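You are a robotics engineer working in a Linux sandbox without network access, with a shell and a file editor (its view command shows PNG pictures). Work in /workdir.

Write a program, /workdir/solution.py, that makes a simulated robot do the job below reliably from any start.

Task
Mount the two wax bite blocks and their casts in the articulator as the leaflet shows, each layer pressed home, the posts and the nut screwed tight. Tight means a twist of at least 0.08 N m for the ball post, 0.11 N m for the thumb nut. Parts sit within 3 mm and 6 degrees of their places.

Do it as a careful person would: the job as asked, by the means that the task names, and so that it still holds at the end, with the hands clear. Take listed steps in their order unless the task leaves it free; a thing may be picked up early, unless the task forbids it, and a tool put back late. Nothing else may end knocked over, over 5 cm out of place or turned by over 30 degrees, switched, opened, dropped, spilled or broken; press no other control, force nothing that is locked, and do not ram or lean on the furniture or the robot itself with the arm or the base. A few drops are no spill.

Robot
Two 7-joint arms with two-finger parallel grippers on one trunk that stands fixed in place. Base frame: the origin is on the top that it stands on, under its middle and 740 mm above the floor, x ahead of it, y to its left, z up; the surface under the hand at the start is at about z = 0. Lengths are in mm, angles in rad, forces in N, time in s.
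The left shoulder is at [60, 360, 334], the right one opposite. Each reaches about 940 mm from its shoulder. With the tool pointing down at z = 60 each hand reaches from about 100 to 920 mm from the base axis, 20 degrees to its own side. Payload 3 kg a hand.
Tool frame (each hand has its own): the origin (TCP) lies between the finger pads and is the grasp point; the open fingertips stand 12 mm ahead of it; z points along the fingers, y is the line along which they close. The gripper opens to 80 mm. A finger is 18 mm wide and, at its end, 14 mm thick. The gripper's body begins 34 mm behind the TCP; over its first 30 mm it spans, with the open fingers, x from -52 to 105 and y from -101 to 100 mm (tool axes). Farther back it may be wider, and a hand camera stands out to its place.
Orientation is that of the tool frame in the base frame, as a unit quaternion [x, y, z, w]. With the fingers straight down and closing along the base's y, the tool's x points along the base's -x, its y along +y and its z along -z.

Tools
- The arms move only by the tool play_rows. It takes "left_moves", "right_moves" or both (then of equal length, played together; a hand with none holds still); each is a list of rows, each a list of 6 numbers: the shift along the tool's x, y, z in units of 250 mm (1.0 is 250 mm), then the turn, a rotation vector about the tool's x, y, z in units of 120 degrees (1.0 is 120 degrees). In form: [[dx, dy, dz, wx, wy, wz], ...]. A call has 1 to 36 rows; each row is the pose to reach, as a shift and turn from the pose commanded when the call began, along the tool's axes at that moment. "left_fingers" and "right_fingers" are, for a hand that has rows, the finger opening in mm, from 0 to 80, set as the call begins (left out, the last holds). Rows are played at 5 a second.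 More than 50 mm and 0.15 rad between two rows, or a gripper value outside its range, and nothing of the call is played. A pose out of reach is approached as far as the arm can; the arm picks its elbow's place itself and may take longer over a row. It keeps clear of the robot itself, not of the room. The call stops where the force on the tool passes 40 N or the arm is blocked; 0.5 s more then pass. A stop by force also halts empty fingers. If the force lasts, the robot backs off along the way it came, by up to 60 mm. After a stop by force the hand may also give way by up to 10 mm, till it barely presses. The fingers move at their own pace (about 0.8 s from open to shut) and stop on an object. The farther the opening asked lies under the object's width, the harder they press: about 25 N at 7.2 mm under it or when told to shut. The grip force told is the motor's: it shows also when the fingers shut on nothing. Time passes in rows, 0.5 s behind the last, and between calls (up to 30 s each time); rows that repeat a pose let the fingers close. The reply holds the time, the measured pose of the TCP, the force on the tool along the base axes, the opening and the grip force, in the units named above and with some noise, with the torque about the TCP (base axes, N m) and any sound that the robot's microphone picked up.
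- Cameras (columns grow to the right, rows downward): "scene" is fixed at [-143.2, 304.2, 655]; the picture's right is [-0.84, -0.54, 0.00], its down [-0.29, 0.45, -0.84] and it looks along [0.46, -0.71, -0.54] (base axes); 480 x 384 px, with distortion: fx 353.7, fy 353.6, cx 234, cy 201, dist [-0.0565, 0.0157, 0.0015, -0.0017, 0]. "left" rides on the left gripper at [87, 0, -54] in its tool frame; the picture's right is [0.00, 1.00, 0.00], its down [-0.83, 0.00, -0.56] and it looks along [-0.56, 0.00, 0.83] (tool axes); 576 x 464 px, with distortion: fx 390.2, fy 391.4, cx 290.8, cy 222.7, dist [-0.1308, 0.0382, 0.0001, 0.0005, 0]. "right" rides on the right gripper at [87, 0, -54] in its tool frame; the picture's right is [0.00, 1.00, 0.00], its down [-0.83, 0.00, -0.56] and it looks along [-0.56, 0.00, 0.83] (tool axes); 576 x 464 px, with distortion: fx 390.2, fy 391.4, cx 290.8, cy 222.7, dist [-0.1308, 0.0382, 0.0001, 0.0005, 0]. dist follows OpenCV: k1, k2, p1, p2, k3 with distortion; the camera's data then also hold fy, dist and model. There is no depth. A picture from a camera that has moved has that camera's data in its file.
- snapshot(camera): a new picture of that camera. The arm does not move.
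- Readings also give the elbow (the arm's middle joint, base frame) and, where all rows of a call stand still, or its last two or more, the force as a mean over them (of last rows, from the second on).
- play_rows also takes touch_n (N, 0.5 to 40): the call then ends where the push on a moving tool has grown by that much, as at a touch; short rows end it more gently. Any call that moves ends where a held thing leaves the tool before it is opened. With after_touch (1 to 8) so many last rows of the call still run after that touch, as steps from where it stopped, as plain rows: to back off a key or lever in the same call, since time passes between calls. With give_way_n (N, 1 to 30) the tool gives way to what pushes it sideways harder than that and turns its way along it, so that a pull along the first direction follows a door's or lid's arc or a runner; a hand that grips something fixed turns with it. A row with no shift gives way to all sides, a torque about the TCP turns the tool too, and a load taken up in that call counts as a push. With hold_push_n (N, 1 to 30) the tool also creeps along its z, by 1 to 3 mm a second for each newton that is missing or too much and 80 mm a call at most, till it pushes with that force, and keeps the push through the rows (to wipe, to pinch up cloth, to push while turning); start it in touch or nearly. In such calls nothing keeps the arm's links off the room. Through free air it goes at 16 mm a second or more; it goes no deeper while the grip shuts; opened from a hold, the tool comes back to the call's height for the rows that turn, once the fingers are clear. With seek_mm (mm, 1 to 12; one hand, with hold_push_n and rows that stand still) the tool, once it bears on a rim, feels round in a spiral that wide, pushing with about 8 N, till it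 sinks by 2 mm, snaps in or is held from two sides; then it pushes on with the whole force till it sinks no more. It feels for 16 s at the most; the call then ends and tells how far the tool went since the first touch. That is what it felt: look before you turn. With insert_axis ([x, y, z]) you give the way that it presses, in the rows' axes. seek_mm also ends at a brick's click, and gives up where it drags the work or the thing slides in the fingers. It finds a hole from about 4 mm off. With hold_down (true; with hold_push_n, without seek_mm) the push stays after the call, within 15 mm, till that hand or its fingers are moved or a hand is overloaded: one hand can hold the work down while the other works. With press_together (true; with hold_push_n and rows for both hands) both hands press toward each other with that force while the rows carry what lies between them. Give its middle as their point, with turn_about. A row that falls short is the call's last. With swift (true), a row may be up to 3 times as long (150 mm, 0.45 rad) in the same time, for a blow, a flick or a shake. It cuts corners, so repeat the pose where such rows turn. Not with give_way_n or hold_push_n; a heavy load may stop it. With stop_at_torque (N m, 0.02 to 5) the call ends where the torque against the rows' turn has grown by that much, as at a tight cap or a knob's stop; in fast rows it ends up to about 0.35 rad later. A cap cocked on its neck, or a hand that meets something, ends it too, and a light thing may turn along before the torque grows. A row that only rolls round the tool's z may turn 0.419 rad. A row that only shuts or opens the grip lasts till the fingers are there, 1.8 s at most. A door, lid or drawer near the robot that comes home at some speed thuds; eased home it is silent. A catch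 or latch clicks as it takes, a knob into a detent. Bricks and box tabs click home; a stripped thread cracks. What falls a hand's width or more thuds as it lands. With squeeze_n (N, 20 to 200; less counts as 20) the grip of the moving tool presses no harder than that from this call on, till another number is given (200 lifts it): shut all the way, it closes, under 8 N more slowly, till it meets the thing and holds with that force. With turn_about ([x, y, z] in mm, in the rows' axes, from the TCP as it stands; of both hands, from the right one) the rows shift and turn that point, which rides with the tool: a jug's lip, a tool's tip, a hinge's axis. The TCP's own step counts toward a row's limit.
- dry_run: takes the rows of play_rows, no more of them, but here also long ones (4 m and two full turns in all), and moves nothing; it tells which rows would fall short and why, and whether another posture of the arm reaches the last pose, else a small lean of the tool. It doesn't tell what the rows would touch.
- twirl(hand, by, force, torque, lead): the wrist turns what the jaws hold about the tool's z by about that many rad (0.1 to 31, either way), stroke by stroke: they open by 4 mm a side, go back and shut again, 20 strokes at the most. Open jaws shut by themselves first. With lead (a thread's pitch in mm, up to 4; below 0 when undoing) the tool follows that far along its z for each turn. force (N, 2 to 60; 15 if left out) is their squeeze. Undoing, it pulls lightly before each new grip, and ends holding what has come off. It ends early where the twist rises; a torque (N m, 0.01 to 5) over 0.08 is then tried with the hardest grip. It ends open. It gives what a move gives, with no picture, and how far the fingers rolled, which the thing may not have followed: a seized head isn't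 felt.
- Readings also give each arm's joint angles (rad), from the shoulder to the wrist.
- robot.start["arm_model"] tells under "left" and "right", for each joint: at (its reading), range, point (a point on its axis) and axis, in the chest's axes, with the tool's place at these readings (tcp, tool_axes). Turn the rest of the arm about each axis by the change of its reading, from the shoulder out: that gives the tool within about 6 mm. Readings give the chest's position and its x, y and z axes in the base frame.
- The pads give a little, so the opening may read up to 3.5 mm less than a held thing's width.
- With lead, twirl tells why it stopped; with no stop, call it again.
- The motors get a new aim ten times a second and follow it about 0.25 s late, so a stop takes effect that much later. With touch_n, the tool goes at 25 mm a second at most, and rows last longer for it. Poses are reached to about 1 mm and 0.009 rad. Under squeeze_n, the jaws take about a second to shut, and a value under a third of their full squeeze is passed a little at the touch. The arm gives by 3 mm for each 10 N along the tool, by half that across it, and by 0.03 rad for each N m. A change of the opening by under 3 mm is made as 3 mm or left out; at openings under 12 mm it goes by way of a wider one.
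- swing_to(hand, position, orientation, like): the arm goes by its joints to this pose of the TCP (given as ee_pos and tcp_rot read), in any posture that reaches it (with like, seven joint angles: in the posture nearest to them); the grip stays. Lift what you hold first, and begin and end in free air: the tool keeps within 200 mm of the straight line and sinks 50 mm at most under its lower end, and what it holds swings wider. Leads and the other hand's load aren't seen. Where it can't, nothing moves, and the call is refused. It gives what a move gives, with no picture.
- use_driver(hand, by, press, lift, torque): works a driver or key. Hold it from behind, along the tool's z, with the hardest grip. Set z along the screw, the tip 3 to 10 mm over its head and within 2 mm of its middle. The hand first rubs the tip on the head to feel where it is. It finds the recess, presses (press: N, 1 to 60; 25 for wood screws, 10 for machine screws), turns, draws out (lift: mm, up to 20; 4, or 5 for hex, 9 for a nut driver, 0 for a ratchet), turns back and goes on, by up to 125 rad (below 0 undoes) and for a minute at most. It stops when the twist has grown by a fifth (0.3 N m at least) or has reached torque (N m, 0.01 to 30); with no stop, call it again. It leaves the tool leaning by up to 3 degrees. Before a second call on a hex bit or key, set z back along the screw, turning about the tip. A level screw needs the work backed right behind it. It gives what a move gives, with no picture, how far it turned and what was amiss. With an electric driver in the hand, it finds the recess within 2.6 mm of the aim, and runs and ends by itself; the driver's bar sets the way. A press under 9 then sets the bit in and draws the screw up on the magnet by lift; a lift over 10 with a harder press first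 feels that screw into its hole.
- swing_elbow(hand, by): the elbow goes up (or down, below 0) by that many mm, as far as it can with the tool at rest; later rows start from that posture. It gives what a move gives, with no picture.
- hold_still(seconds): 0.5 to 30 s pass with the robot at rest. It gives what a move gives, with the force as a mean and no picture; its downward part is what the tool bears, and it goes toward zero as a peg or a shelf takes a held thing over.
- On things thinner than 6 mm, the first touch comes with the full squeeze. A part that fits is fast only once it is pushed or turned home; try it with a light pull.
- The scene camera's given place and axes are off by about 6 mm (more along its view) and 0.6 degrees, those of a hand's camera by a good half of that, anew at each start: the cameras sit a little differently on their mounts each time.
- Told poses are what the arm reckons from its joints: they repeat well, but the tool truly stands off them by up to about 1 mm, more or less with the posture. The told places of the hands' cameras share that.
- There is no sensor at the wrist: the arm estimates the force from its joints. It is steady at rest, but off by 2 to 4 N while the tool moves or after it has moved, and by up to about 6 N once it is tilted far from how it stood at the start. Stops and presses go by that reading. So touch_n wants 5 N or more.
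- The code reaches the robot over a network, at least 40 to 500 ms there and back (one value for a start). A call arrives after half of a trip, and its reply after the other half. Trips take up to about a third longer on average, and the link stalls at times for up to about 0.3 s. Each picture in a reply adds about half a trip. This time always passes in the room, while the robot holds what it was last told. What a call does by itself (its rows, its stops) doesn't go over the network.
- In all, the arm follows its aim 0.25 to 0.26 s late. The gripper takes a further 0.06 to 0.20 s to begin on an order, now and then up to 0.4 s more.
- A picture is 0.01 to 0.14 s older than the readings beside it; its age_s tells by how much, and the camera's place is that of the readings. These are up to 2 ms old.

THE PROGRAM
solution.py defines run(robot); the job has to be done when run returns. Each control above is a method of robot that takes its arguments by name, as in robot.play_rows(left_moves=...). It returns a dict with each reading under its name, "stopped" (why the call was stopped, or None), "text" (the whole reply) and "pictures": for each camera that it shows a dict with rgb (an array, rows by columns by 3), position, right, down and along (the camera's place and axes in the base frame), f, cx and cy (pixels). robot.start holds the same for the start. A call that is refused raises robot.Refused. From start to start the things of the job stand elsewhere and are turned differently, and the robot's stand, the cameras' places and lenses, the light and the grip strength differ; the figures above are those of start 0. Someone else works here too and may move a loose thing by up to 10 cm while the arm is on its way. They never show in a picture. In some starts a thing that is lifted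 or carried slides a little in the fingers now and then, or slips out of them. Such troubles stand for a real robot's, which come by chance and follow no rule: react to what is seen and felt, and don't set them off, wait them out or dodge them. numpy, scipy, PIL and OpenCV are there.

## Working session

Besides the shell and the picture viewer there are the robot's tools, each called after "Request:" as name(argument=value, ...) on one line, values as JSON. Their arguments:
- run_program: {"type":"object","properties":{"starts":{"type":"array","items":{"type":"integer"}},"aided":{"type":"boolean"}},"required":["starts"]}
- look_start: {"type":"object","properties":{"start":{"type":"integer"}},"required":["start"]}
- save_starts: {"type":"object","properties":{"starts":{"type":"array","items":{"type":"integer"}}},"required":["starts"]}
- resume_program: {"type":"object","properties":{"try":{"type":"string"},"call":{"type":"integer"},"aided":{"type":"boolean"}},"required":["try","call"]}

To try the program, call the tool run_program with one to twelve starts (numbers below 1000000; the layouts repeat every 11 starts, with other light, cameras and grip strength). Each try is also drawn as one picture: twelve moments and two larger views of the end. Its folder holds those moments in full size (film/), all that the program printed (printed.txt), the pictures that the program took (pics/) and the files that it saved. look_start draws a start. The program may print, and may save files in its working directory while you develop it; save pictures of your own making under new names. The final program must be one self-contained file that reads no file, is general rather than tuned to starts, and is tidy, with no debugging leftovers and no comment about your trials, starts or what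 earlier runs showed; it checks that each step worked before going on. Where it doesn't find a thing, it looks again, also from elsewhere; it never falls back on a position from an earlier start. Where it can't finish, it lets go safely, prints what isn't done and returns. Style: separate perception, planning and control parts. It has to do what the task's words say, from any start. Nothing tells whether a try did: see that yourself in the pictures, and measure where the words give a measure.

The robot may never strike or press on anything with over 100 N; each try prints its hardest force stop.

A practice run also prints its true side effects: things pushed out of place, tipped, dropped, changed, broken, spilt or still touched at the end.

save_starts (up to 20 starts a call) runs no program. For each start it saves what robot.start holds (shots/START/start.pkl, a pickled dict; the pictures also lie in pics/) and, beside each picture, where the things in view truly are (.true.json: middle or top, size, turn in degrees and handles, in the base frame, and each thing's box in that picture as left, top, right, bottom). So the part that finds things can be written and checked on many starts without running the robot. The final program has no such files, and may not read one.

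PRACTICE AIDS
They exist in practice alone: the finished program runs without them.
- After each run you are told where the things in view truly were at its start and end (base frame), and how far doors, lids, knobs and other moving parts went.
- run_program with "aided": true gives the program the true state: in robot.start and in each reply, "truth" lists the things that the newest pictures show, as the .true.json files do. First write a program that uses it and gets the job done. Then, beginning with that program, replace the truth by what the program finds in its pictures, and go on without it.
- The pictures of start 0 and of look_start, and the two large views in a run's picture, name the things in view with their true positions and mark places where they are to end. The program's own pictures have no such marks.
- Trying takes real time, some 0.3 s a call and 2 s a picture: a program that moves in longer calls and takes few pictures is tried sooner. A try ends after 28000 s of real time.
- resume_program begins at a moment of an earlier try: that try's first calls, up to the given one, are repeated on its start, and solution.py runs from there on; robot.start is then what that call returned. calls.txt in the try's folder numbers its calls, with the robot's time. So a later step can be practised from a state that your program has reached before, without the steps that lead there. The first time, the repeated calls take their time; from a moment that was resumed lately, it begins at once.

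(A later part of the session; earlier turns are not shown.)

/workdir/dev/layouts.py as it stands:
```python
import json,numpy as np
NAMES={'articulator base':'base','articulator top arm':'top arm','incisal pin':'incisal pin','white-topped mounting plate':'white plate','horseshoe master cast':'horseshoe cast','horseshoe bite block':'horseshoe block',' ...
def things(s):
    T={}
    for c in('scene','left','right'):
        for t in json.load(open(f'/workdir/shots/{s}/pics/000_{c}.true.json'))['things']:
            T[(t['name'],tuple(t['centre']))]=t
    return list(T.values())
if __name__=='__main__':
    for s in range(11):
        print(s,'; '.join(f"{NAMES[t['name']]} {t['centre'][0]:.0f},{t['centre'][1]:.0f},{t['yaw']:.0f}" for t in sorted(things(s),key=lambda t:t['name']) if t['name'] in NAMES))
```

```bash
cd /workdir; cat src/25_parts.py src/30_vision.py src/40_planning.py
```

```text
# ----------------------------------------------------------------------------------------------
# The leaflet: what goes where, and where each part may be held
# ----------------------------------------------------------------------------------------------

@dataclass(frozen=True)
class Grip:
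    """Pad centre in the part's frame, and the turns about its z (0 closes along y) at which the fingers may close."""
    point: tuple
    turns: tuple
    width: float
    opening: float
    cost: float = 0.0
    squeeze: float = 200.0

    def pose(self, yaw, tilt):
        return shift(*self.point) @ turn("z", yaw) @ turn("y", tilt) @ DOWN @ shift(z=-PAD_CENTRE)


@dataclass(frozen=True, eq=False)
class Part:
    name: str
    kind: str
    seat: np.ndarray
    grips: tuple

    @property
    def mesh(self):
        return MESHES[self.kind]

    @property
    def round(self):
        return self.kind in ("post", "incisal table", "thumb nut", "incisal pin")


ACROSS, ALONG, ALL_ROUND = (90, 270), (0, 180), tuple(range(0, 360, 15))
PLATE_GRIPS = (Grip((0, 0, 13.5), ACROSS, 69.7, 80, 0.2), Grip((0, 0, 13.5), ALONG, 57.6, 74))
POST_GRIPS = (Grip((0, 0, 86), ALL_ROUND, 18, 40),)
LEAFLET = (
    Part("white-topped plate", "white plate", shift(z=13), PLATE_GRIPS),
    Part("horseshoe cast", "horseshoe cast", shift(z=33.3), (Grip((0, 6, 14), ACROSS, 70, 80),)),
    Part("horseshoe bite block", "horseshoe block", shift(0, -7.4, 54.2),
         (Grip((20.8, 12, 19), (75, 255), 10, 26), Grip((-20.8, 12, 19), (105, 285), 10, 26))),
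    Part("palate bite block", "palate block", shift(0, -7.4, 74.5),
         (Grip((0, 12, 13), ACROSS, 60, 76, 0, 20), Grip((0, 5, 13), ACROSS, 58, 76, 0.5, 20),
          Grip((0, 1, 13), ALONG, 51, 68, 0, 20))),
    Part("keyed cast", "keyed cast", shift(z=88), (Grip((0, 7, 16), ACROSS, 66, 80), Grip((0, -1, 16), ALONG, 58.5, 75))),
    Part("blue-topped plate", "blue plate", shift(z=109.5), PLATE_GRIPS),
    Part("first ball post", "post", shift(*STUDS[0], 13), POST_GRIPS),
    Part("second ball post", "post", shift(*STUDS[1], 13), POST_GRIPS),
    Part("incisal table", "incisal table", shift(*PEG, 13), (Grip((0, 0, 12.5), ALL_ROUND, 31.5, 48),)),
    Part("top arm", "top arm", shift(z=120.5), (Grip((0, 24, 17), ACROSS, 32, 50),)),
    Part("thumb nut", "thumb nut", shift(z=137.5), (Grip((0, 0, 12.5), ALL_ROUND, 26, 42),)),
    Part("incisal pin", "incisal pin", shift(*PEG, 26), (Grip((0, 0, 122), ALL_ROUND, 14, 36),)),
)


# ----------------------------------------------------------------------------------------------
# Perception, part 1: pictures, and the fit of a mesh to the edges in them
# ----------------------------------------------------------------------------------------------

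CAMERA_MOUNT = pose_of((87.0, 0.0, -54.0), Rotation.from_matrix(
    [[0, -0.8266, -0.5628], [1, 0, 0], [0, -0.5628, 0.8266]]).as_matrix())


class View:
    """A picture with its camera. The correction is the camera's true pose in its told frame."""

    def __init__(self, picture, correction=np.eye(4), opening=80.0):
        axes = np.array([picture["right"], picture["down"], picture["along"]], float).T
        told = pose_of(picture["position"], Rotation.from_matrix(axes).as_matrix())
        self.camera = told @ correction
        self.tool = told @ inverse(CAMERA_MOUNT)
        self.opening = opening
        self.rgb = np.asarray(picture["rgb"])[..., :3].astype(np.float32)
        self.focal = np.array([picture["f"], picture.get("fy", picture["f"])], float)
        self.centre = np.array([picture["cx"], picture["cy"]], float)
        self.lens = np.array(picture.get("dist", np.zeros(5)), float)
        self.size = np.array(self.rgb.shape[1::-1])
        self.tones = cv2.GaussianBlur(np.sqrt(self.rgb + 8) * 20, (0, 0), 0.6)

    def project(self, points):
        local = apply(inverse(self.camera), points)
        x, y = np.moveaxis(np.clip(local[..., :2] / np.maximum(local[..., 2:], 1.0), -1.5, 1.5), -1, 0)
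        k1, k2, p1, p2, k3 = self.lens
        r2 = x * x + y * y
        radial = 1 + r2 * (k1 + r2 * (k2 + r2 * k3))
        bent = np.stack([x * radial + 2 * p1 * x * y + p2 * (r2 + 2 * x * x),
                         y * radial + 2 * p2 * x * y + p1 * (r2 + 2 * y * y)], -1)
        return bent * self.focal + self.centre

    def rays(self, pixels):
        matrix = np.array([[self.focal[0], 0, self.centre[0]], [0, self.focal[1], self.centre[1]], [0, 0, 1]])
        flat = cv2.undistortPoints(np.asarray(pixels, float).reshape(-1, 1, 2), matrix, self.lens)[:, 0]
        return unit(np.c_[flat, np.ones(len(flat))] @ self.camera[:3, :3].T)

    def on_plane(self, pixels, z):
        rays, origin = self.rays(pixels), self.camera[:3, 3]
        return origin + rays * ((z - origin[2]) / np.minimum(rays[:, 2:], -1e-3))

    def inside(self, pixels, margin=3):
        return ((pixels >= margin) & (pixels <= self.size - 1 - margin)).all(-1)

    def hidden(self, points, bodies):
        """Which points have one of the (mesh, pose) bodies between them and the camera."""
        origin = self.camera[:3, 3]
        rays = (points - origin).astype(np.float32)
        limit = 1 + 0.6 / np.linalg.norm(rays, axis=1, keepdims=True)
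        hidden = np.zeros(len(points), bool)
        for mesh, pose in bodies:
            corners = (apply(pose, mesh.points) - origin)[mesh.faces]
            corners = corners[np.linalg.det(corners) < -1e-3]
            a, b, c = (rays @ row.T for row in np.linalg.inv(corners).astype(np.float32).transpose(2, 0, 1))
            hidden |= ((np.minimum(np.minimum(a, b), c) > 0) & (a + b + c > limit)).any(1)
        return hidden


def sample(image, pixels):
    pixels = pixels.astype(np.float32)
    return cv2.remap(image, pixels[..., 0], pixels[..., 1], cv2.INTER_LINEAR, borderMode=cv2.BORDER_REPLICATE)


@dataclass
class Outline:
    """Points on the edges of a mesh that a view should show."""
    edges: np.ndarray
    shares: np.ndarray
    points: np.ndarray
    pixels: np.ndarray
    normals: np.ndarray


def outline(view, mesh, pose, others=(), spacing=4.0):
    eye = apply(inverse(pose), view.camera[:3, 3])
    facing = (((eye - mesh.points[mesh.faces[:, 0]]) * mesh.normals).sum(1) > 0)[mesh.edge_faces]
    edges = mesh.edges[(facing[:, 0] != facing[:, 1]) | (mesh.creases & facing.all(1))]
    ends = view.project(apply(pose, mesh.points))[edges]
    lengths = np.linalg.norm(ends[:, 1] - ends[:, 0], axis=1)
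    reached = np.cumsum(lengths)
    marks = np.arange(spacing / 2, reached[-1], spacing)
    index = np.searchsorted(reached, marks)
    edges, shares = edges[index], (1 - (reached[index] - marks) / lengths[index])[:, None]
    first, second = mesh.points[edges].transpose(1, 0, 2)
    points = first + shares * (second - first)
    pixels = view.project(apply(pose, points))
    along = unit(view.project(apply(pose, points + unit(second - first) * 0.2)) - pixels)
    keep = view.inside(pixels, 4)
    keep[keep] = ~view.hidden(apply(pose, points[keep]), [(mesh, pose), *others])
    return Outline(edges[keep], shares[keep], points[keep], pixels[keep], along[keep, ::-1] * (1, -1))


def edge_profiles(view, pixels, normals, reach):
    """Strength of the edge across each normal, at whole pixel offsets from -reach to reach."""
    across = pixels[:, None] + normals[:, None] * np.arange(-reach - 1, reach + 2)[:, None]
    along = (normals[:, ::-1] * (1, -1))[:, None]
    tones = sum(sample(view.tones, across + along * step) for step in (-1.5, 0, 1.5)) / 3
    slope = (tones[:, 2:] - tones[:, :-2]) / 2
    grey = slope.mean(-1, keepdims=True)
    strength = np.sqrt(grey[..., 0] ** 2 + 3 * ((slope - grey) ** 2).mean(-1))
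    return strength * view.inside(across[:, 1:-1], 1)


def edge_peaks(profiles):
    """Offsets, to a fraction of a pixel, and weights (0 to 1) of the edges in the profiles."""
    left, middle, right = profiles[:, :-2], profiles[:, 1:-1], profiles[:, 2:]
    peak = (middle > left) & (middle >= right)
    fraction = np.where(peak, (left - right) / np.minimum(2 * (left - 2 * middle + right), -1e-6), 0)
    offsets = np.arange(middle.shape[1]) - middle.shape[1] // 2 + fraction
    nearby = maximum_filter1d(middle, 7, axis=1)
    return offsets, peak * middle ** 2 / (middle ** 2 + 9) * middle / np.maximum(nearby, 1e-6)


def nudge(step):
    """Pose of a small step: three shifts, then three turns in degrees."""
    return pose_of(step[:3], spin(np.radians(step[3:])))


@dataclass
class Fit:
    pose: np.ndarray
    support: float = 0.0
    count: int = 0
    spread: np.ndarray = field(default_factory=lambda: np.full(6, np.inf))


def fit_edges(scenes, pose, doubt, frame=None, search=True):
    """Move a mesh from a guessed pose onto the edges of the pictures.

    A scene is (view, mesh, bodies that may hide it). Doubt is the standard deviation of the guess for
    three shifts and three turns in the given frame, by default the mesh's own.
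    """
    frame = pose if frame is None else frame
    local, doubt = inverse(frame) @ pose, np.maximum(np.asarray(doubt, float), 1e-4)

    def measure(step, reach, spacing):
        moved, slopes, profiles = frame @ nudge(step) @ local, [], []
        for view, mesh, others in scenes:
            line = outline(view, mesh, moved, others, spacing)
            if len(line.points):
                poses = [frame @ nudge(step + 0.01 * way) @ local for way in np.eye(6)]
                moves = np.stack([view.project(apply(p, line.points)) - line.pixels for p in poses], 1) / 0.01
                slopes.append((moves * line.normals[:, None]).sum(-1) * doubt)
                span = reach or int(np.clip(2.5 * np.linalg.norm(slopes[-1], axis=1).max(), 8, 60))
                profiles.append(edge_profiles(view, line.pixels, line.normals, span))
        if sum(map(len, slopes)) < 12:
            return None, None
        width = max(profile.shape[1] for profile in profiles)
        return np.vstack(slopes), np.vstack([np.pad(p, ((0, 0), ((width - p.shape[1]) // 2,) * 2)) for p in profiles])

    step = np.zeros(6)
    for stage, widths in enumerate(((3.0, 2.0, 1.5), (1.5, 1.0, 1.0), (1.0, 0.8, 0.8))):
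        if stage == 0 and search:
            slopes, profiles = measure(step, None, 6.0)
            if slopes is None:
                return Fit(pose)
            step = doubt * search_edges(slopes, edge_peaks(profiles)[1])
        slopes, profiles = measure(step, 9, 3.0)
        if slopes is None:
            return Fit(pose)
        change, support, covariance = settle_edges(slopes, *edge_peaks(profiles), step / doubt, widths)
        step = step + doubt * change
    return Fit(frame @ nudge(step) @ local, support, len(slopes), doubt * np.sqrt(np.diag(covariance)))


def search_edges(slopes, weights):
    """The step, in units of doubt, that brings most outline points onto edges; found by a narrowing random search."""
    random, middle, rows = np.random.default_rng(0), weights.shape[1] // 2, np.arange(len(weights))
    best, sway = np.zeros((1, 6)), np.median(np.linalg.norm(slopes, axis=1))
    for scale, tries in ((1.2, 4000), (0.35, 60), (0.12, 60), (0.05, 60)):
        blur = float(np.clip(0.3 * scale * sway, 1.0, 4.0))
        merit = np.minimum(gaussian_filter1d(weights ** 2, blur, axis=1, mode="constant") * blur * 2.5, 1.0)
        steps = np.vstack([best, (best[:, None] + scale * random.standard_normal((len(best), tries, 6))).reshape(-1, 6)])
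        columns = np.clip(np.rint(steps @ slopes.T).astype(int) + middle, 0, 2 * middle)
        score = merit[rows, columns].mean(1) - 0.004 * (steps ** 2).sum(1)
        best = steps[np.argsort(-score)[:30]]
    return best[0]


def settle_edges(slopes, offsets, weights, start, widths):
    """Least squares with soft matches between outline points and edges, in units of doubt."""
    change = np.zeros(6)
    for width in np.repeat(widths, 3):
        match = weights * np.exp(-0.5 * ((offsets - (slopes @ change)[:, None]) / width) ** 2)
        found = match.sum(1)
        target = (match * offsets).sum(1) / np.maximum(found, 1e-9)
        trust = found / (found + 0.25) / max(1.0, len(slopes) / 60) / (0.6 * width) ** 2
        normal = slopes.T @ (slopes * trust[:, None]) + np.eye(6)
        change = np.linalg.solve(normal, slopes.T @ (trust * target) - start)
    near = np.abs(offsets - (slopes @ change)[:, None]) < 1.5
    return change, float((weights * near).max(1).mean()), np.linalg.inv(normal)


# ----------------------------------------------------------------------------------------------
# Planning: postures, clearance, routes and the choice of a grip
# ----------------------------------------------------------------------------------------------

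class Chain:
    """Kinematics of one arm. The methods work on many postures at once."""

    SWIVELS = (0.0, 0.5, -0.5, 1.0, -1.0)

    def __init__(self, start, side):
        model = start["arm_model"][side]
        chest = pose_of(start["chest position"], np.array(start["chest axes"]).T)
        self.rest, self.limits = np.array(model["at"]), np.array(model["range"])
        self.points, self.axes = apply(chest, model["point"]), unit(np.array(model["axis"]) @ chest[:3, :3].T)
        self.tool = chest @ pose_of(model["tcp"], Rotation.from_matrix(np.array(model["tool_axes"]).T).as_matrix())
        self.shoulder = self.points[1]
        ahead = self.forward([0, 0, 0, 2, 0, 1.1, 0])[0][0, :3, 3] - self.shoulder
        self.facing = np.arctan2(ahead[1], ahead[0])

    def forward(self, joints):
        """Tool poses, and a point on and the direction of each joint's axis."""
        change = np.atleast_2d(joints) - self.rest
        frame, points, axes = np.tile(np.eye(4), (len(change), 1, 1)), [], []
        for point, axis, angles in zip(self.points, self.axes, change.T):
            points.append(frame[:, :3, :3] @ point + frame[:, :3, 3])
            axes.append(frame[:, :3, :3] @ axis)
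            link = np.tile(np.eye(4), (len(change), 1, 1))
            link[:, :3, :3] = Rotation.from_rotvec(np.outer(angles, axis)).as_matrix()
            link[:, :3, 3] = point - link[:, :3, :3] @ point
            frame = frame @ link
        return frame @ self.tool, np.stack(points, 1), np.stack(axes, 1)

    def solve(self, tools, joints):
        """Postures near the given ones, with the third joint kept, and the strain of each (infinite if unsolved)."""
        tools, joints = np.reshape(tools, (-1, 4, 4)), np.array(joints, float, ndmin=2)
        low, high = self.limits[:, 0] + 0.02, self.limits[:, 1] - 0.02
        for _ in range(22):
            reached, points, axes = self.forward(joints)
            twist = Rotation.from_matrix(tools[:, :3, :3] @ reached[:, :3, :3].transpose(0, 2, 1)).as_rotvec()
            error = np.c_[(tools - reached)[:, :3, 3] / 300, twist]
            if np.abs(error).max() < 1e-4:
                break
            slopes = np.dstack([np.cross(axes, reached[:, None, :3, 3] - points) / 300, axes])
            slopes[:, 2] = 0
            normal = slopes.transpose(0, 2, 1) @ slopes + 1e-3 * np.eye(6)
            step = (slopes @ np.linalg.solve(normal, error[..., None]))[..., 0]
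            joints = np.clip(joints + step / np.maximum(1, 2.5 * np.abs(step).max(1, keepdims=True)), low, high)
        return joints, np.where(np.abs(error).max(1) < 1e-3, self.strain(joints), np.inf)

    def strain(self, joints):
        """Cost of being near a joint's limit, near full stretch or twisted."""
        slack = np.minimum(joints - self.limits[:, 0], self.limits[:, 1] - joints)
        slack[:, 3] = np.minimum(slack[:, 3], (joints[:, 3] - 0.5) / 2)
        cramp = np.maximum(0, 1 - slack / (0.3, 0.3, 0.3, 0.2, 0.3, 0.3, 0.4))
        return 3 * (cramp ** 2).sum(1) + np.abs(joints[:, 2]) + 0.2 * np.abs(joints[:, 4])

    def postures(self, *stages):
        """For each tool pose of the first stage, the easiest posture from which the later stages are in reach."""
        stages = [np.repeat(np.reshape(stage, (-1, 4, 4)), len(self.SWIVELS), 0) for stage in stages]
        tools = stages[0]
        wrists = tools[:, :3, 3] - 200 * tools[:, :3, 2] - self.shoulder
        joints = np.tile([0, 0, 0, 2.2, 0, 0.95, 0], (len(tools), 1))
        joints[:, 2] = np.tile(self.SWIVELS, len(tools) // len(self.SWIVELS))
        joints[:, 0] = (np.arctan2(wrists[:, 1], wrists[:, 0]) - self.facing) * np.sign(self.axes[0, 2]) - joints[:, 2]
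        guess, _, axes = self.forward(joints)
        roll = np.arctan2((np.cross(guess[:, :3, 1], tools[:, :3, 1]) * axes[:, 6]).sum(1),
                          (guess[:, :3, 1] * tools[:, :3, 1]).sum(1))
        middle = self.limits[6].mean()
        joints[:, 6] = middle + np.radians(wrap(np.degrees(roll - middle)))
        joints, strain = self.solve(tools, joints)
        later = joints.copy()
        for stage in stages[1:]:
            fit = np.isfinite(strain)
            if fit.any():
                later[fit], more = self.solve(stage[fit], later[fit])
                strain[fit] = np.maximum(strain[fit], more)
        strain = strain.reshape(-1, len(self.SWIVELS))
        best = strain.argmin(1) + np.arange(len(strain)) * len(self.SWIVELS)
        return joints[best], strain.min(1)

    def column(self):
        """Balls (x, y, z, radius) that fill the room which the robot keeps free round this arm's pedestal."""
        return np.c_[np.linspace(self.shoulder * (1, 1, 0), self.shoulder, 12), np.full(12, 96)]

    def links(self, joints):
        """Balls that fill the shoulder and upper arm, and balls that fill the forearm and wrist."""
        tool, (_, shoulder, bend, elbow, _, wrist, hand), axes = (item[0] for item in self.forward(joints))
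        upper = np.vstack([np.linspace(shoulder - 60 * axes[1], shoulder + 60 * axes[1], 3), np.linspace(shoulder, bend, 6)])
        lower = np.vstack([np.linspace(elbow, wrist, 7), wrist + 45 * axes[5], wrist - 45 * axes[5],
                           hand - 30 * tool[:3, 2], hand + 30 * tool[:3, 2]])
        return np.c_[upper, np.full(len(upper), 60)], np.c_[lower, np.full(len(lower), 50)]


def box_gap(boxes, pose, balls):
    """Smallest distance between (low, high) boxes in a frame and (x, y, z, radius) balls."""
    local = apply(inverse(pose), balls[:, :3])[:, None]
    beyond = np.maximum(boxes[:, 0] - local, local - boxes[:, 1])
    gaps = np.linalg.norm(np.maximum(beyond, 0), axis=2) + np.minimum(beyond.max(2), 0)
    return float((gaps - balls[:, 3:]).min(initial=np.inf))


def ball_gap(first, second):
    return float((cdist(first[:, :3], second[:, :3]) - first[:, 3:] - second[:, 3]).min(initial=np.inf))


def lowest(boxes, pose):
    return float((boxes * pose[2, :3]).min(1).sum(1).min() + pose[2, 3])


@functools.cache
def surface_balls(mesh):
    """Small balls spread over the surface of a mesh."""
    shares = np.array([(a, b, 12 - a - b) for a in range(13) for b in range(13 - a)]) / 12
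    points = (shares @ mesh.points[mesh.faces]).reshape(-1, 3)
    points = points[np.unique(np.floor(points / 7), axis=0, return_index=True)[1]]
    return np.c_[points, np.full(len(points), 1.5)]


def placed_balls(mesh, pose):
    balls = surface_balls(mesh)
    return np.c_[apply(pose, balls[:, :3]), balls[:, 3]]


class Space:
    """What one arm has to keep clear of. The fingers and the load may touch the things called friends."""

    def __init__(self, chain, things, friends=()):
        self.chain = chain
        self.room = np.vstack(list(things.values()))
        self.bulky = self.room[self.room[:, 3] > 5]
        self.strangers = np.vstack([balls for name, balls in things.items() if name not in friends])
        self.column = chain.column() - (0, 0, 0, 6)

    @staticmethod
    def near(balls, pose, reach):
        return balls[np.linalg.norm(balls[:, :3] - pose[:3, 3], axis=1) < reach + balls[:, 3]]

    def hand_gap(self, tool, opening):
        return min(lowest(HAND_BOXES, tool), box_gap(HAND_BOXES, tool, self.column),
                   box_gap(HAND_BOXES, tool, self.near(self.room, tool, 240)),
                   FINGER_BONUS + box_gap(finger_boxes(opening), tool, self.near(self.strangers, tool, 110)))

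    def arm_gap(self, joints):
        upper, lower = self.chain.links(joints)
        return min(ball_gap(np.vstack([upper, lower]), self.bulky), ball_gap(lower[-5:], self.column) + 15,
                   ball_gap(lower[-5:], self.room), lower[:, 2].min() - 50)

    def stances(self, tools, opening, rise):
        """Cost (infinite if impossible) of working at each tool pose, and the posture so much above it."""
        tools, lift = np.reshape(tools, (-1, 4, 4)), shift(z=rise)
        gaps = np.array([min(self.hand_gap(shift(z=z) @ tool, opening) for z in (0, rise / 2, rise)) for tool in tools])
        costs, joints, clear = np.full(len(tools), np.inf), np.zeros((len(tools), 7)), np.flatnonzero(gaps > TIGHT)
        if len(clear):
            joints[clear], costs[clear] = self.chain.postures(lift @ tools[clear], shift(z=rise / 2) @ tools[clear], tools[clear])
            for index in np.flatnonzero(np.isfinite(costs)):
                gaps[index] = min(gaps[index], self.arm_gap(joints[index]))
        return np.where(gaps > TIGHT, costs + 5 * np.maximum(0, 1 - gaps / ROOMY) ** 2, np.inf), joints

    def load_gap(self, mesh, pose):
        box = np.array([(mesh.points.min(0), mesh.points.max(0))])
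        return min(lowest(box, pose), box_gap(box, pose, self.near(self.room, pose, 180)), box_gap(box, pose, self.column))

    def route(self, start, goal, opening, load=None):
        """Postures to swing through from start to goal with as much room as can be had; load is (mesh, pose in the tool)."""

        def gap(joints):
            tool = self.chain.forward(joints)[0][0]
            return min(self.hand_gap(tool, opening), self.arm_gap(joints),
                       self.load_gap(load[0], tool @ load[1]) if load else np.inf)

        def lifted(joints, height):
            tool = self.chain.forward(joints)[0][0]
            if tool[2, 3] > height - 15:
                return []
            outward = np.r_[unit(tool[:2, 3] - self.chain.shoulder[:2]), 0]
            tools = [shift(*outward * push) @ at_height(tool, height) for push in (0, 30, -30, 60, -60, 120)]
            found, strain = self.chain.solve(tools, np.tile(joints, (len(tools), 1)))
            return list(found[np.isfinite(strain)][:1])

        def leg_gap(first, second):
            steps = int(np.abs(second - first).max() / 0.06) + 3
            return min(gap(joints) + relief for joints in np.linspace(first, second, steps)
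                       for relief in [max(0, *(ROOMY - end_gap - 60 * np.abs(joints - end).max() for end, end_gap in ends))])

        ends, best = [(start, gap(start)), (goal, gap(goal))], (-np.inf, None)
        for height in (0, 130, 200, 270, 340, 420):
            way = [start, *lifted(start, height), *lifted(goal, height), goal]
            least = min(leg_gap(*leg) for leg in itertools.pairwise(way))
            best = max(best, (least, way[1:]), key=lambda item: item[0])
            if least > ROOMY - 6:
                break
        return best[1] if best[0] > 8 else None


FINGER_BONUS = 4
TIGHT = 5
ROOMY = 30
```

```bash
cd /workdir; cat src/50_control.py dev/lib2.py dev/core.py; cat /tmp/feas.py; python3 dev/layouts.py
```

```text
# ----------------------------------------------------------------------------------------------
# Control of one arm
# ----------------------------------------------------------------------------------------------

class Setback(Exception):
    """A step did not go as planned."""


class Arm:
    def __init__(self, robot, side):
        self.robot, self.side = robot, side
        self.chain = Chain(robot.start, side)
        self.correction = np.eye(4)
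        self.sounds = []
        self.note(robot.start)

    def note(self, reply):
        side = self.side
        self.pose = pose_of(reply[f"{side}_ee_pos"], Rotation.from_quat(reply[f"{side}_tcp_rot"]).as_matrix())
        self.joints = np.array(reply[f"{side}_joint angles"])
        self.force, self.torque = np.array(reply[f"{side}_ft_force"]), np.array(reply[f"{side}_torque"])
        self.opening = reply[f"{side}_width"]
        self.stopped, self.text = reply.get("stopped"), reply["text"]
        self.sounds += re.findall(r"snap|click|pop|crack|thud", " ".join(re.findall(r"heard:.*", self.text)))

    def look(self):
        picture = self.robot.snapshot(camera=self.side)["pictures"][self.side]
        return View(picture, self.correction, self.opening)

    def rows(self, targets, pace, spin_pace):
        """Rows that lead through the targets in steps of at most pace mm and spin_pace degrees."""
        poses = [self.pose]
        for target in targets:
            start = poses[-1]
            count = int(np.ceil(max(distance(start, target) / pace, angle(start, target) / spin_pace, 1e-6)))
            poses += [between(start, target, (index + 1) / count) for index in range(count)]
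        steps = [inverse(self.pose) @ pose for pose in poses[1:]]
        return [[*map(float, step[:3, 3] / 250), *map(float, spin_of(step) / np.radians(120))] for step in steps]

    def play(self, rows, fingers=None, **options):
        options[f"{self.side}_moves"] = rows
        if fingers is not None:
            options[f"{self.side}_fingers"] = float(fingers)
        self.note(self.robot.play_rows(**options))

    def can_reach(self, *targets):
        reply = self.robot.dry_run(**{f"{self.side}_moves": self.rows(targets, 1000, 80)})
        return "fall short" not in reply["text"]

    def glide(self, *targets, pace=20.0, spin_pace=7.0, rest=1, **options):
        """Move in straight lines; returns whether the arm ran to the end without a stop."""
        rows = self.rows(targets, pace, spin_pace)
        if len(rows) + rest > 36:
            return self.glide(*targets, pace=pace * 1.15, spin_pace=min(spin_pace * 1.15, 8.4), rest=rest, **options)
        self.play(rows + rows[-1:] * rest, **options)
        return not self.stopped

    def arrive(self, target, **options):
        """Move through free air and make sure that the tool is there."""
        self.glide(target, rest=2, **options)
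        if not self.stopped and (distance(self.pose, target) > 0.3 or angle(self.pose, target) > 0.25):
            self.glide(target, rest=2)
        if self.stopped or distance(self.pose, target) > 2 or angle(self.pose, target) > 1.5:
            raise Setback(f"the {self.side} hand did not get where it should ({self.stopped or 'out of reach'})")

    def set_fingers(self, opening, **options):
        self.play([[0.0] * 6] * 4, opening, **options)

    def swing(self, joints):
        tool = self.chain.forward(joints)[0][0]
        try:
            self.note(self.robot.swing_to(hand=self.side, position=tool[:3, 3].tolist(), like=joints.tolist(),
                                          orientation=Rotation.from_matrix(tool[:3, :3]).as_quat().tolist()))
        except self.robot.Refused as refusal:
            raise Setback(f"the {self.side} arm cannot swing there ({refusal})") from None
        if self.stopped:
            raise Setback(f"the {self.side} arm was stopped on its way ({self.stopped})")
import sys,time,pickle; sys.path.insert(0,'/workdir/dev')
from core import *
from layouts import NAMES
np.set_printoptions(precision=1,suppress=True,linewidth=200)
CENTRE={'base':-5,'top arm':-2.5,'horseshoe cast':-1,'keyed cast':-1,'horseshoe block':2,'palate block':2}
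import os
START=int(os.getcwd().split('start')[-1].split('_')[0])%11 if 'start' in os.getcwd() else 3
def tpose(t):
    n=NAMES[t['name']]; return pose_of([*t['centre'][:2],t['foot_top_z'][0]])@turn('z',t['yaw'])@shift(0,-CENTRE.get(n,0),0)
def xyzr(p): r=np.degrees(spin_of(p)); return np.r_[p[:3,3],r]
KNOWN=('time','left','right','chest','stops so far')
def extra(t): return ' | '.join(l for l in t.split('\n') if not l.startswith(KNOWN))
class Spy:
    """robot proxy that keeps truth and pictures"""
    def __init__(s,r): s.r=r; s.start=dict(pickle.load(open('/workdir/shots/%d/start.pkl'%START,'rb')),**{k:v for k,v in r.start.items() if v is not None}); s.Refused=r.Refused; s.T={}; s.pics=[]; s.take(r.start); s.last=r.start
    def take(s,o):
        posts=[t for t in o.get('truth',[]) if t['name']=='ball post']
        if posts: s.posts=posts
        for t in o.get('truth',[]):
            if t['name'] in NAMES: s.T[NAMES[t['name']]]=t
    def __getattr__(s,n):
        f=getattr(s.r,n)
        def g(**k):
            o=f(**k); s.take(o); s.last=o
            if 'time' in o: s.time=o['time']
            return o
        return g
class Lab:
    def __init__(s,robot,cal=None):
        s.r=Spy(robot); s.arms={k:Arm(s.r,k) for k in('left','right')}; s.views=[]
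        for k,a in s.arms.items():
            if cal: c=cal[k]; a.correction=pose_of(c[:3],spin(np.array(c[3:])/1000))
    def look(s,a,tag=''):
        v=a.look(); s.views.append(dict(pic=s.r.last['pictures'][a.side],cor=a.correction,w=a.opening,tag=tag,truth=s.r.last.get('truth'),side=a.side)); pickle.dump(s.views,open('views.pkl','wb')); return v
    def rep(s,a,tag): print(' ',tag,a.pose[:3,3],'F',a.force,'Tz %.3f'%a.torque[2],'w',a.opening,extra(a.text))
    def pt(s,n): t=s.r.T[n]; print('   TRUE',n,t['centre'],t['yaw'],t['tilt'],t['foot_top_z'])
    def things(s,a,skip=()):
        D={n:placed_balls(MESHES[n],tpose(t)) for n,t in s.r.T.items() if n in MESHES and n!='post'}
        for i,t in enumerate(s.r.posts): D[f'post{i}']=placed_balls(MESHES['post'],tpose(t))
        o=s.arms['left' if a.side=='right' else 'right']
        D['other']=np.vstack([o.chain.column(),np.vstack(o.chain.links(o.joints))+(0,0,0,20)])
        y,z=np.meshgrid(np.arange(-700,700,20),np.arange(0,270,15)); D['leaflet']=np.c_[542+0.576*z.ravel()+11.5,y.ravel(),z.ravel(),np.full(y.size,10)]
        D['mast']=np.c_[np.linspace((-30,0,0),(-90,0,500),12),np.full(12,65)]
        return {k:v for k,v in D.items() if k not in skip}
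    def go(s,a,tool,skip=(),load=None,q=None):
        if q is None:
            q,c=a.chain.postures(tool); q=q[0]; assert np.isfinite(c[0]),'no posture'
        t=time.time(); way=Space(a.chain,s.things(a,skip)).route(a.joints,q,a.opening,load); t=time.time()-t
        assert way is not None,'no route'
        for j in way:
            t0=s.r.time if hasattr(s.r,'__dict__') and 'time' in s.r.__dict__ else 0; j0=a.joints
            a.swing(j); print('  swing dq %.2f in %.1fs; joints off %.3f; tool off %.1f; plan %.1fs'%(np.abs(j-j0).max(),s.r.time-t0,np.abs(a.joints-j).max(),distance(a.pose,a.chain.forward(j)[0][0]),t),extra(a.text)[:200])
    def park(s,a): s.go(a,shift(300,360 if a.side=='left' else -360,620)@DOWN)
def grip(p,yaw,tilt): return shift(*p)@turn('z',yaw)@turn('y',tilt)@DOWN@shift(z=-PAD_CENTRE)
def fingers(v): return (finger_mesh(v.opening),v.tool)
def up(p,z): return shift(z=z)@p
CAL3={'left':[0.97,-2.94,-0.1,1.37,-2.05,-0.84],'right':[3.01,2.02,-0.2,-0.2,-1.77,-2.41]}

def press(a,F0,force,travel,ref,step=1.2,show=True):
    z0=a.pose[2,3]; drift=np.zeros(2)
    for i in range(40):
        load=a.force-F0
        if load[2]>=force or z0-a.pose[2,3]>travel or a.stopped: break
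        side=np.zeros(2)
        if load[2]>3.5: drift+=0.05*load[:2]; side=np.clip(drift+0.1*load[:2],-1,1)
        a.glide(shift(*side,-step)@a.pose,rest=2)
        if show and ((a.force-F0)[2]>2 or extra(a.text)): print('    ',xyzr(ref(a.pose)),'F',a.force-F0,extra(a.text))
def pick(L,a,n,g,w,squeeze=200,P=None,doubt=(2,2,.5,.1,.1,2)):
    M=MESHES[n]; given=P is not None
    for k in range(3):
        if not given: P=at_height(tpose(L.r.T[n]),0)
        if a.opening<75: a.set_fingers(80)
        L.go(a,up(P@g,65)); v=L.look(a,'pick '+n)
        if given or distance(P,tpose(L.r.T[n]))<4: break
    f=fit_edges([(v,M,[fingers(v)])],P,doubt); print('  pick fit',round(f.support,2),xyzr(inverse(P)@f.pose)); P=f.pose
    a.glide(up(P@g,35),fingers=w); a.arrive(P@g,pace=10); F0=a.force; a.set_fingers(0,squeeze_n=squeeze); a.set_fingers(0,squeeze_n=squeeze); L.rep(a,'grip'); print('   dF',a.force-F0,L.r.last[a.side+'_grasp_force']); H=inverse(a.pose)@P
    a.glide(up(a.pose,45),pace=10); return H
def aim(L,a,n,H,seat,stack,skip=None,hover=16,doubt=(2,1,1,1.5,2,2)):
    M=MESHES[n]; B=at_height(tpose(L.r.T['base']),0)
    S=B@seat; L.go(a,up(S@inverse(H),45),skip=(skip or n,),load=(M,H)); a.arrive(up(S@inverse(H),hover))
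    v=L.look(a,'place '+n)
    f=fit_edges([(v,M,[fingers(v)])],v.tool@H,doubt,frame=v.tool); print('  held fit',round(f.support,2),f.count,xyzr(inverse(v.tool@H)@f.pose)); held=f.pose; H=inverse(v.tool)@held
    A=Mesh(*MESHES['base'].lofts,*[apply(p,l) for m,p in stack for l in MESHES[m].lofts])
    f=fit_edges([(v,A,[fingers(v),(M,held)])],B,(2,2,.7,.1,.1,1)); print('  base fit',round(f.support,2),f.count,xyzr(inverse(B)@f.pose))
    return H,f.pose
def layer(L,a,n,g,w,seat,stack,squeeze=200,push=16,pressat=None):
    print('=====',n); M=MESHES[n]
    H=pick(L,a,n,g,w,squeeze); H,B=aim(L,a,n,H,seat,stack); S=B@seat
    T=S@inverse(H); a.arrive(up(T,9)); F0=a.force; a.glide(up(T,6),pace=3)
    press(a,F0,push,12,lambda p:inverse(S)@p@H)
    a.glide(up(a.pose,(a.force[2]-F0[2])/3.3),pace=2); a.set_fingers(w); a.glide(up(a.pose,40),pace=10)
    def check():
        a.set_fingers(80); v=L.look(a,'after '+n); f=fit_edges([(v,M,[fingers(v)])],S,(2,2,2,1.5,1.5,2)); print('  after fit',round(f.support,2),xyzr(inverse(B)@f.pose)); L.pt(n); return f.pose
    now=check()
    if pressat:
        p,yaw,tilt,w2=pressat; T=S@grip(p,yaw,tilt); a.glide(up(T,45),fingers=w2); a.arrive(up(T,16)); F0=a.force
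        press(a,F0,27,16,lambda p:inverse(S)@p@shift(z=12),1.5)
        a.glide(up(a.pose,45),pace=10); now=check()
    stack.append((n,seat)); return B

def best(L,a,n,P,S,points,yaws,tilts,w,friends=(),rise=(65,45)):
    T=L.things(a); sp=Space(a.chain,T,(n,)); T2={k:v for k,v in T.items() if k!=n}; sq=Space(a.chain,T2,('base',*friends))
    C=[(p,y,t) for p in points for y in yaws for t in tilts]; G=np.array([grip(*c) for c in C])
    c1,_=sp.stances(P@G,w,rise[0]); c2,_=sq.stances(S@G,w,rise[1]); c=c1+c2+[abs(x[2])/60 for x in C]
    for i in np.argsort(c)[:3]: print('  option',C[i],round(c1[i],2),round(c2[i],2))
    return G[c.argmin()]
import glob
for _f in sorted(glob.glob('/workdir/src/*.py')):
    exec(compile(open(_f).read(),_f,'exec'))
import sys,time; sys.path.insert(0,'/workdir/dev')
from lib2 import *
from layouts import things
TI=(0,-8,8,-15,15,22,30,38,45)
for s in map(int,sys.argv[1:]):
    st=pickle.load(open(f'shots/{s}/start.pkl','rb')); C={k:Chain(st,k) for k in('left','right')}; TT=[t for t in things(s) if t['name'] in NAMES and t['name']!='bite leaflet']
    P={NAMES[t['name']]:tpose(t) for t in TT}; posts=sorted([tpose(t) for t in TT if t['name']=='ball post'],key=lambda p:-p[0,3]); del P['post']
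    if 'rack' not in P: P['rack']=at_height(posts[0],0)
    W={k:(MESHES[k],p) for k,p in P.items()}; W['first ball post']=(MESHES['post'],posts[0]); W['second ball post']=(MESHES['post'],posts[1]); B=P['base']; done=['base']
    y,z=np.meshgrid(np.arange(-700,700,20),np.arange(0,270,15)); leaf=np.c_[542+0.576*z.ravel()+11.5,y.ravel(),z.ravel(),np.full(y.size,10)]
    print('== layout',s); t0=time.time()
    for part in LEAFLET:
        key=part.name if part.kind=='post' else part.kind; line=f'{part.name[:14]:14s}'
        for side,c in C.items():
            o=C['left' if side=='right' else 'right']; qo=o.postures(shift(300,o.shoulder[1],620)@DOWN)[0][0]
            D={k:placed_balls(*v) for k,v in W.items()}; D['leaf']=leaf; D['other']=np.vstack([o.column(),np.vstack(o.links(qo))+(0,0,0,20)]); D['mast']=np.c_[np.linspace((-30,0,0),(-90,0,500),12),np.full(12,65)]
            sp=Space(c,D,(key,)); del D[key]; sq=Space(c,D,done); res=[]
            for gi,g in enumerate(part.grips):
                G=np.array([g.pose(y,t) for y in g.turns for t in TI]); sh=(len(g.turns),len(TI))
                c1=sp.stances(W[key][1]@G,g.opening,50)[0].reshape(sh); c2=sq.stances(B@part.seat@G,g.opening,120 if part.kind=='incisal pin' else 45)[0].reshape(sh)
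                cc=np.broadcast_to(c2.min(0),sh) if part.round else c2
                tot=c1+cc+g.cost+np.abs(TI)/60; i,j=np.unravel_index(tot.argmin(),sh); res.append((tot[i,j],gi,g.turns[i],TI[j],c1[i,j],cc[i,j],c1.min(),c2.min(),np.isfinite(c2[:,j]).sum()))
            r=min(res); line+=f' | {side[0]} '+(f'g{r[1]} y{r[2]:3d} t{r[3]:3d} {r[4]:.1f}+{r[5]:.1f} n{r[8]:2d}' if np.isfinite(r[0]) else f'-- {min(x[6] for x in res):.1f} {min(x[7] for x in res):.1f}'.ljust(24))
        print(line); W[key]=(part.mesh,B@part.seat); done.append(key)
    print('time',round(time.time()-t0))
0 base 262,-453,-86; top arm 475,-462,0; post 163,-673,90; post 218,-672,90; blue plate 434,-611,-103; horseshoe block 400,-329,-84; horseshoe cast 315,-329,-90; incisal pin 270,-672,-90; incisal table 155,-234,80; keyed cast 336,-592,-76; palate block 239,-591,-95; thumb nut 301,-236,99; white plate 184,-316,-89
1 base 254,-170,-93; top arm 475,-162,0; post 295,-397,102; post 349,-386,102; leaflet 642,-160,-90; blue plate 410,-295,-89; horseshoe block 418,-25,-84; horseshoe cast 317,-34,-95; incisal pin 399,-375,-78; incisal table 150,20,93; keyed cast 321,-295,-88; palate block 205,-299,-110; thumb nut 430,44,108; white plate 216,-39,-92
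2 base 259,-172,-89; top arm 475,-162,0; post 252,-393,95; post 307,-387,95; leaflet 648,-182,-89; blue plate 469,-296,-90; horseshoe block 450,-10,-72; horseshoe cast 329,-13,-83; incisal pin 359,-383,-85; incisal table 250,11,70; keyed cast 315,-300,-74; palate block 179,-301,-105; rack 307,-387,-85; thumb nut 364,63,88; white plate 151,-41,-83
3 base 302,-163,-96; top arm 475,-162,0; post 241,-399,99; post 295,-390,99; leaflet 642,-160,-90; blue plate 477,-305,-71; horseshoe block 461,-2,-78; horseshoe cast 320,-16,-98; incisal pin 346,-383,-81; incisal table 138,9,115; keyed cast 343,-299,-88; palate block 212,-298,-100; rack 295,-390,-81; thumb nut 430,64,90; white plate 158,-108,-81
4 base 277,-470,-87; top arm 458,-461,0; post 179,-682,83; post 233,-688,83; blue plate 396,-637,-93; horseshoe block 434,-307,-80; horseshoe cast 324,-325,-96; incisal pin 285,-694,-97; incisal table 258,-246,82; keyed cast 312,-594,-80; palate block 193,-594,-81; thumb nut 311,-250,95; white plate 204,-323,-98
5 base 303,-149,-89; top arm 475,-162,0; post 265,-376,88; post 320,-378,88; leaflet 642,-160,-90; blue plate 464,-320,-90; horseshoe block 475,-29,-77; horseshoe cast 329,-21,-93; incisal pin 372,-380,-92; incisal table 373,49,89; keyed cast 314,-291,-85; palate block 164,-193,-66; rack 320,-378,-92; thumb nut 322,63,86; white plate 158,-69,-94
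6 base 287,-165,-91; top arm 475,-162,0; post 373,-387,85; post 428,-392,85; leaflet 642,-160,-90; blue plate 414,-305,-91; horseshoe block 450,2,-74; horseshoe cast 328,-17,-96; incisal pin 479,-397,-95; incisal table 217,56,104; keyed cast 334,-287,-82; palate block 222,-287,-81; rack 428,-392,-95; thumb nut 227,-4,102; white plate 144,-146,-76
7 base 272,-153,-88; top arm 475,-162,0; post 237,-375,93; post 292,-372,93; leaflet 647,-173,-90; blue plate 424,-332,-103; horseshoe block 417,-26,-107; horseshoe cast 329,-7,-96; incisal pin 344,-370,-87; incisal table 175,51,79; keyed cast 334,-283,-86; palate block 127,-206,-66; rack 292,-372,-87; thumb nut 418,82,111; white plate 178,-25,-72
8 base 277,-462,-96; top arm 465,-457,2; post 301,-697,102; post 354,-685,102; blue plate 420,-595,-94; horseshoe block 462,-306,-108; horseshoe cast 330,-335,-89; incisal pin 405,-675,-78; incisal table 167,-223,79; keyed cast 324,-592,-90; palate block 184,-604,-113; thumb nut 315,-249,79; white plate 200,-319,-84
9 base 288,-158,-96; top arm 461,-161,-1; post 288,-384,86; post 343,-388,86; leaflet 646,-118,-90; blue plate 455,-296,-99; horseshoe block 441,6,-59; horseshoe cast 326,-19,-93; incisal pin 394,-392,-94; incisal table 242,55,76; keyed cast 333,-304,-98; palate block 143,-226,-85; rack 343,-388,-94; thumb nut 306,60,82; white plate 165,-31,-88
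10 base 285,-170,-95; top arm 475,-162,0; post 216,-376,87; post 270,-379,87; leaflet 648,-153,-90; blue plate 451,-325,-113; horseshoe block 452,-3,-55; horseshoe cast 328,-23,-102; incisal pin 322,-382,-93; incisal table 249,-38,57; keyed cast 314,-301,-87; palate block 121,-184,-102; rack 270,-379,-93; thumb nut 327,58,81; white plate 161,-34,-113
```

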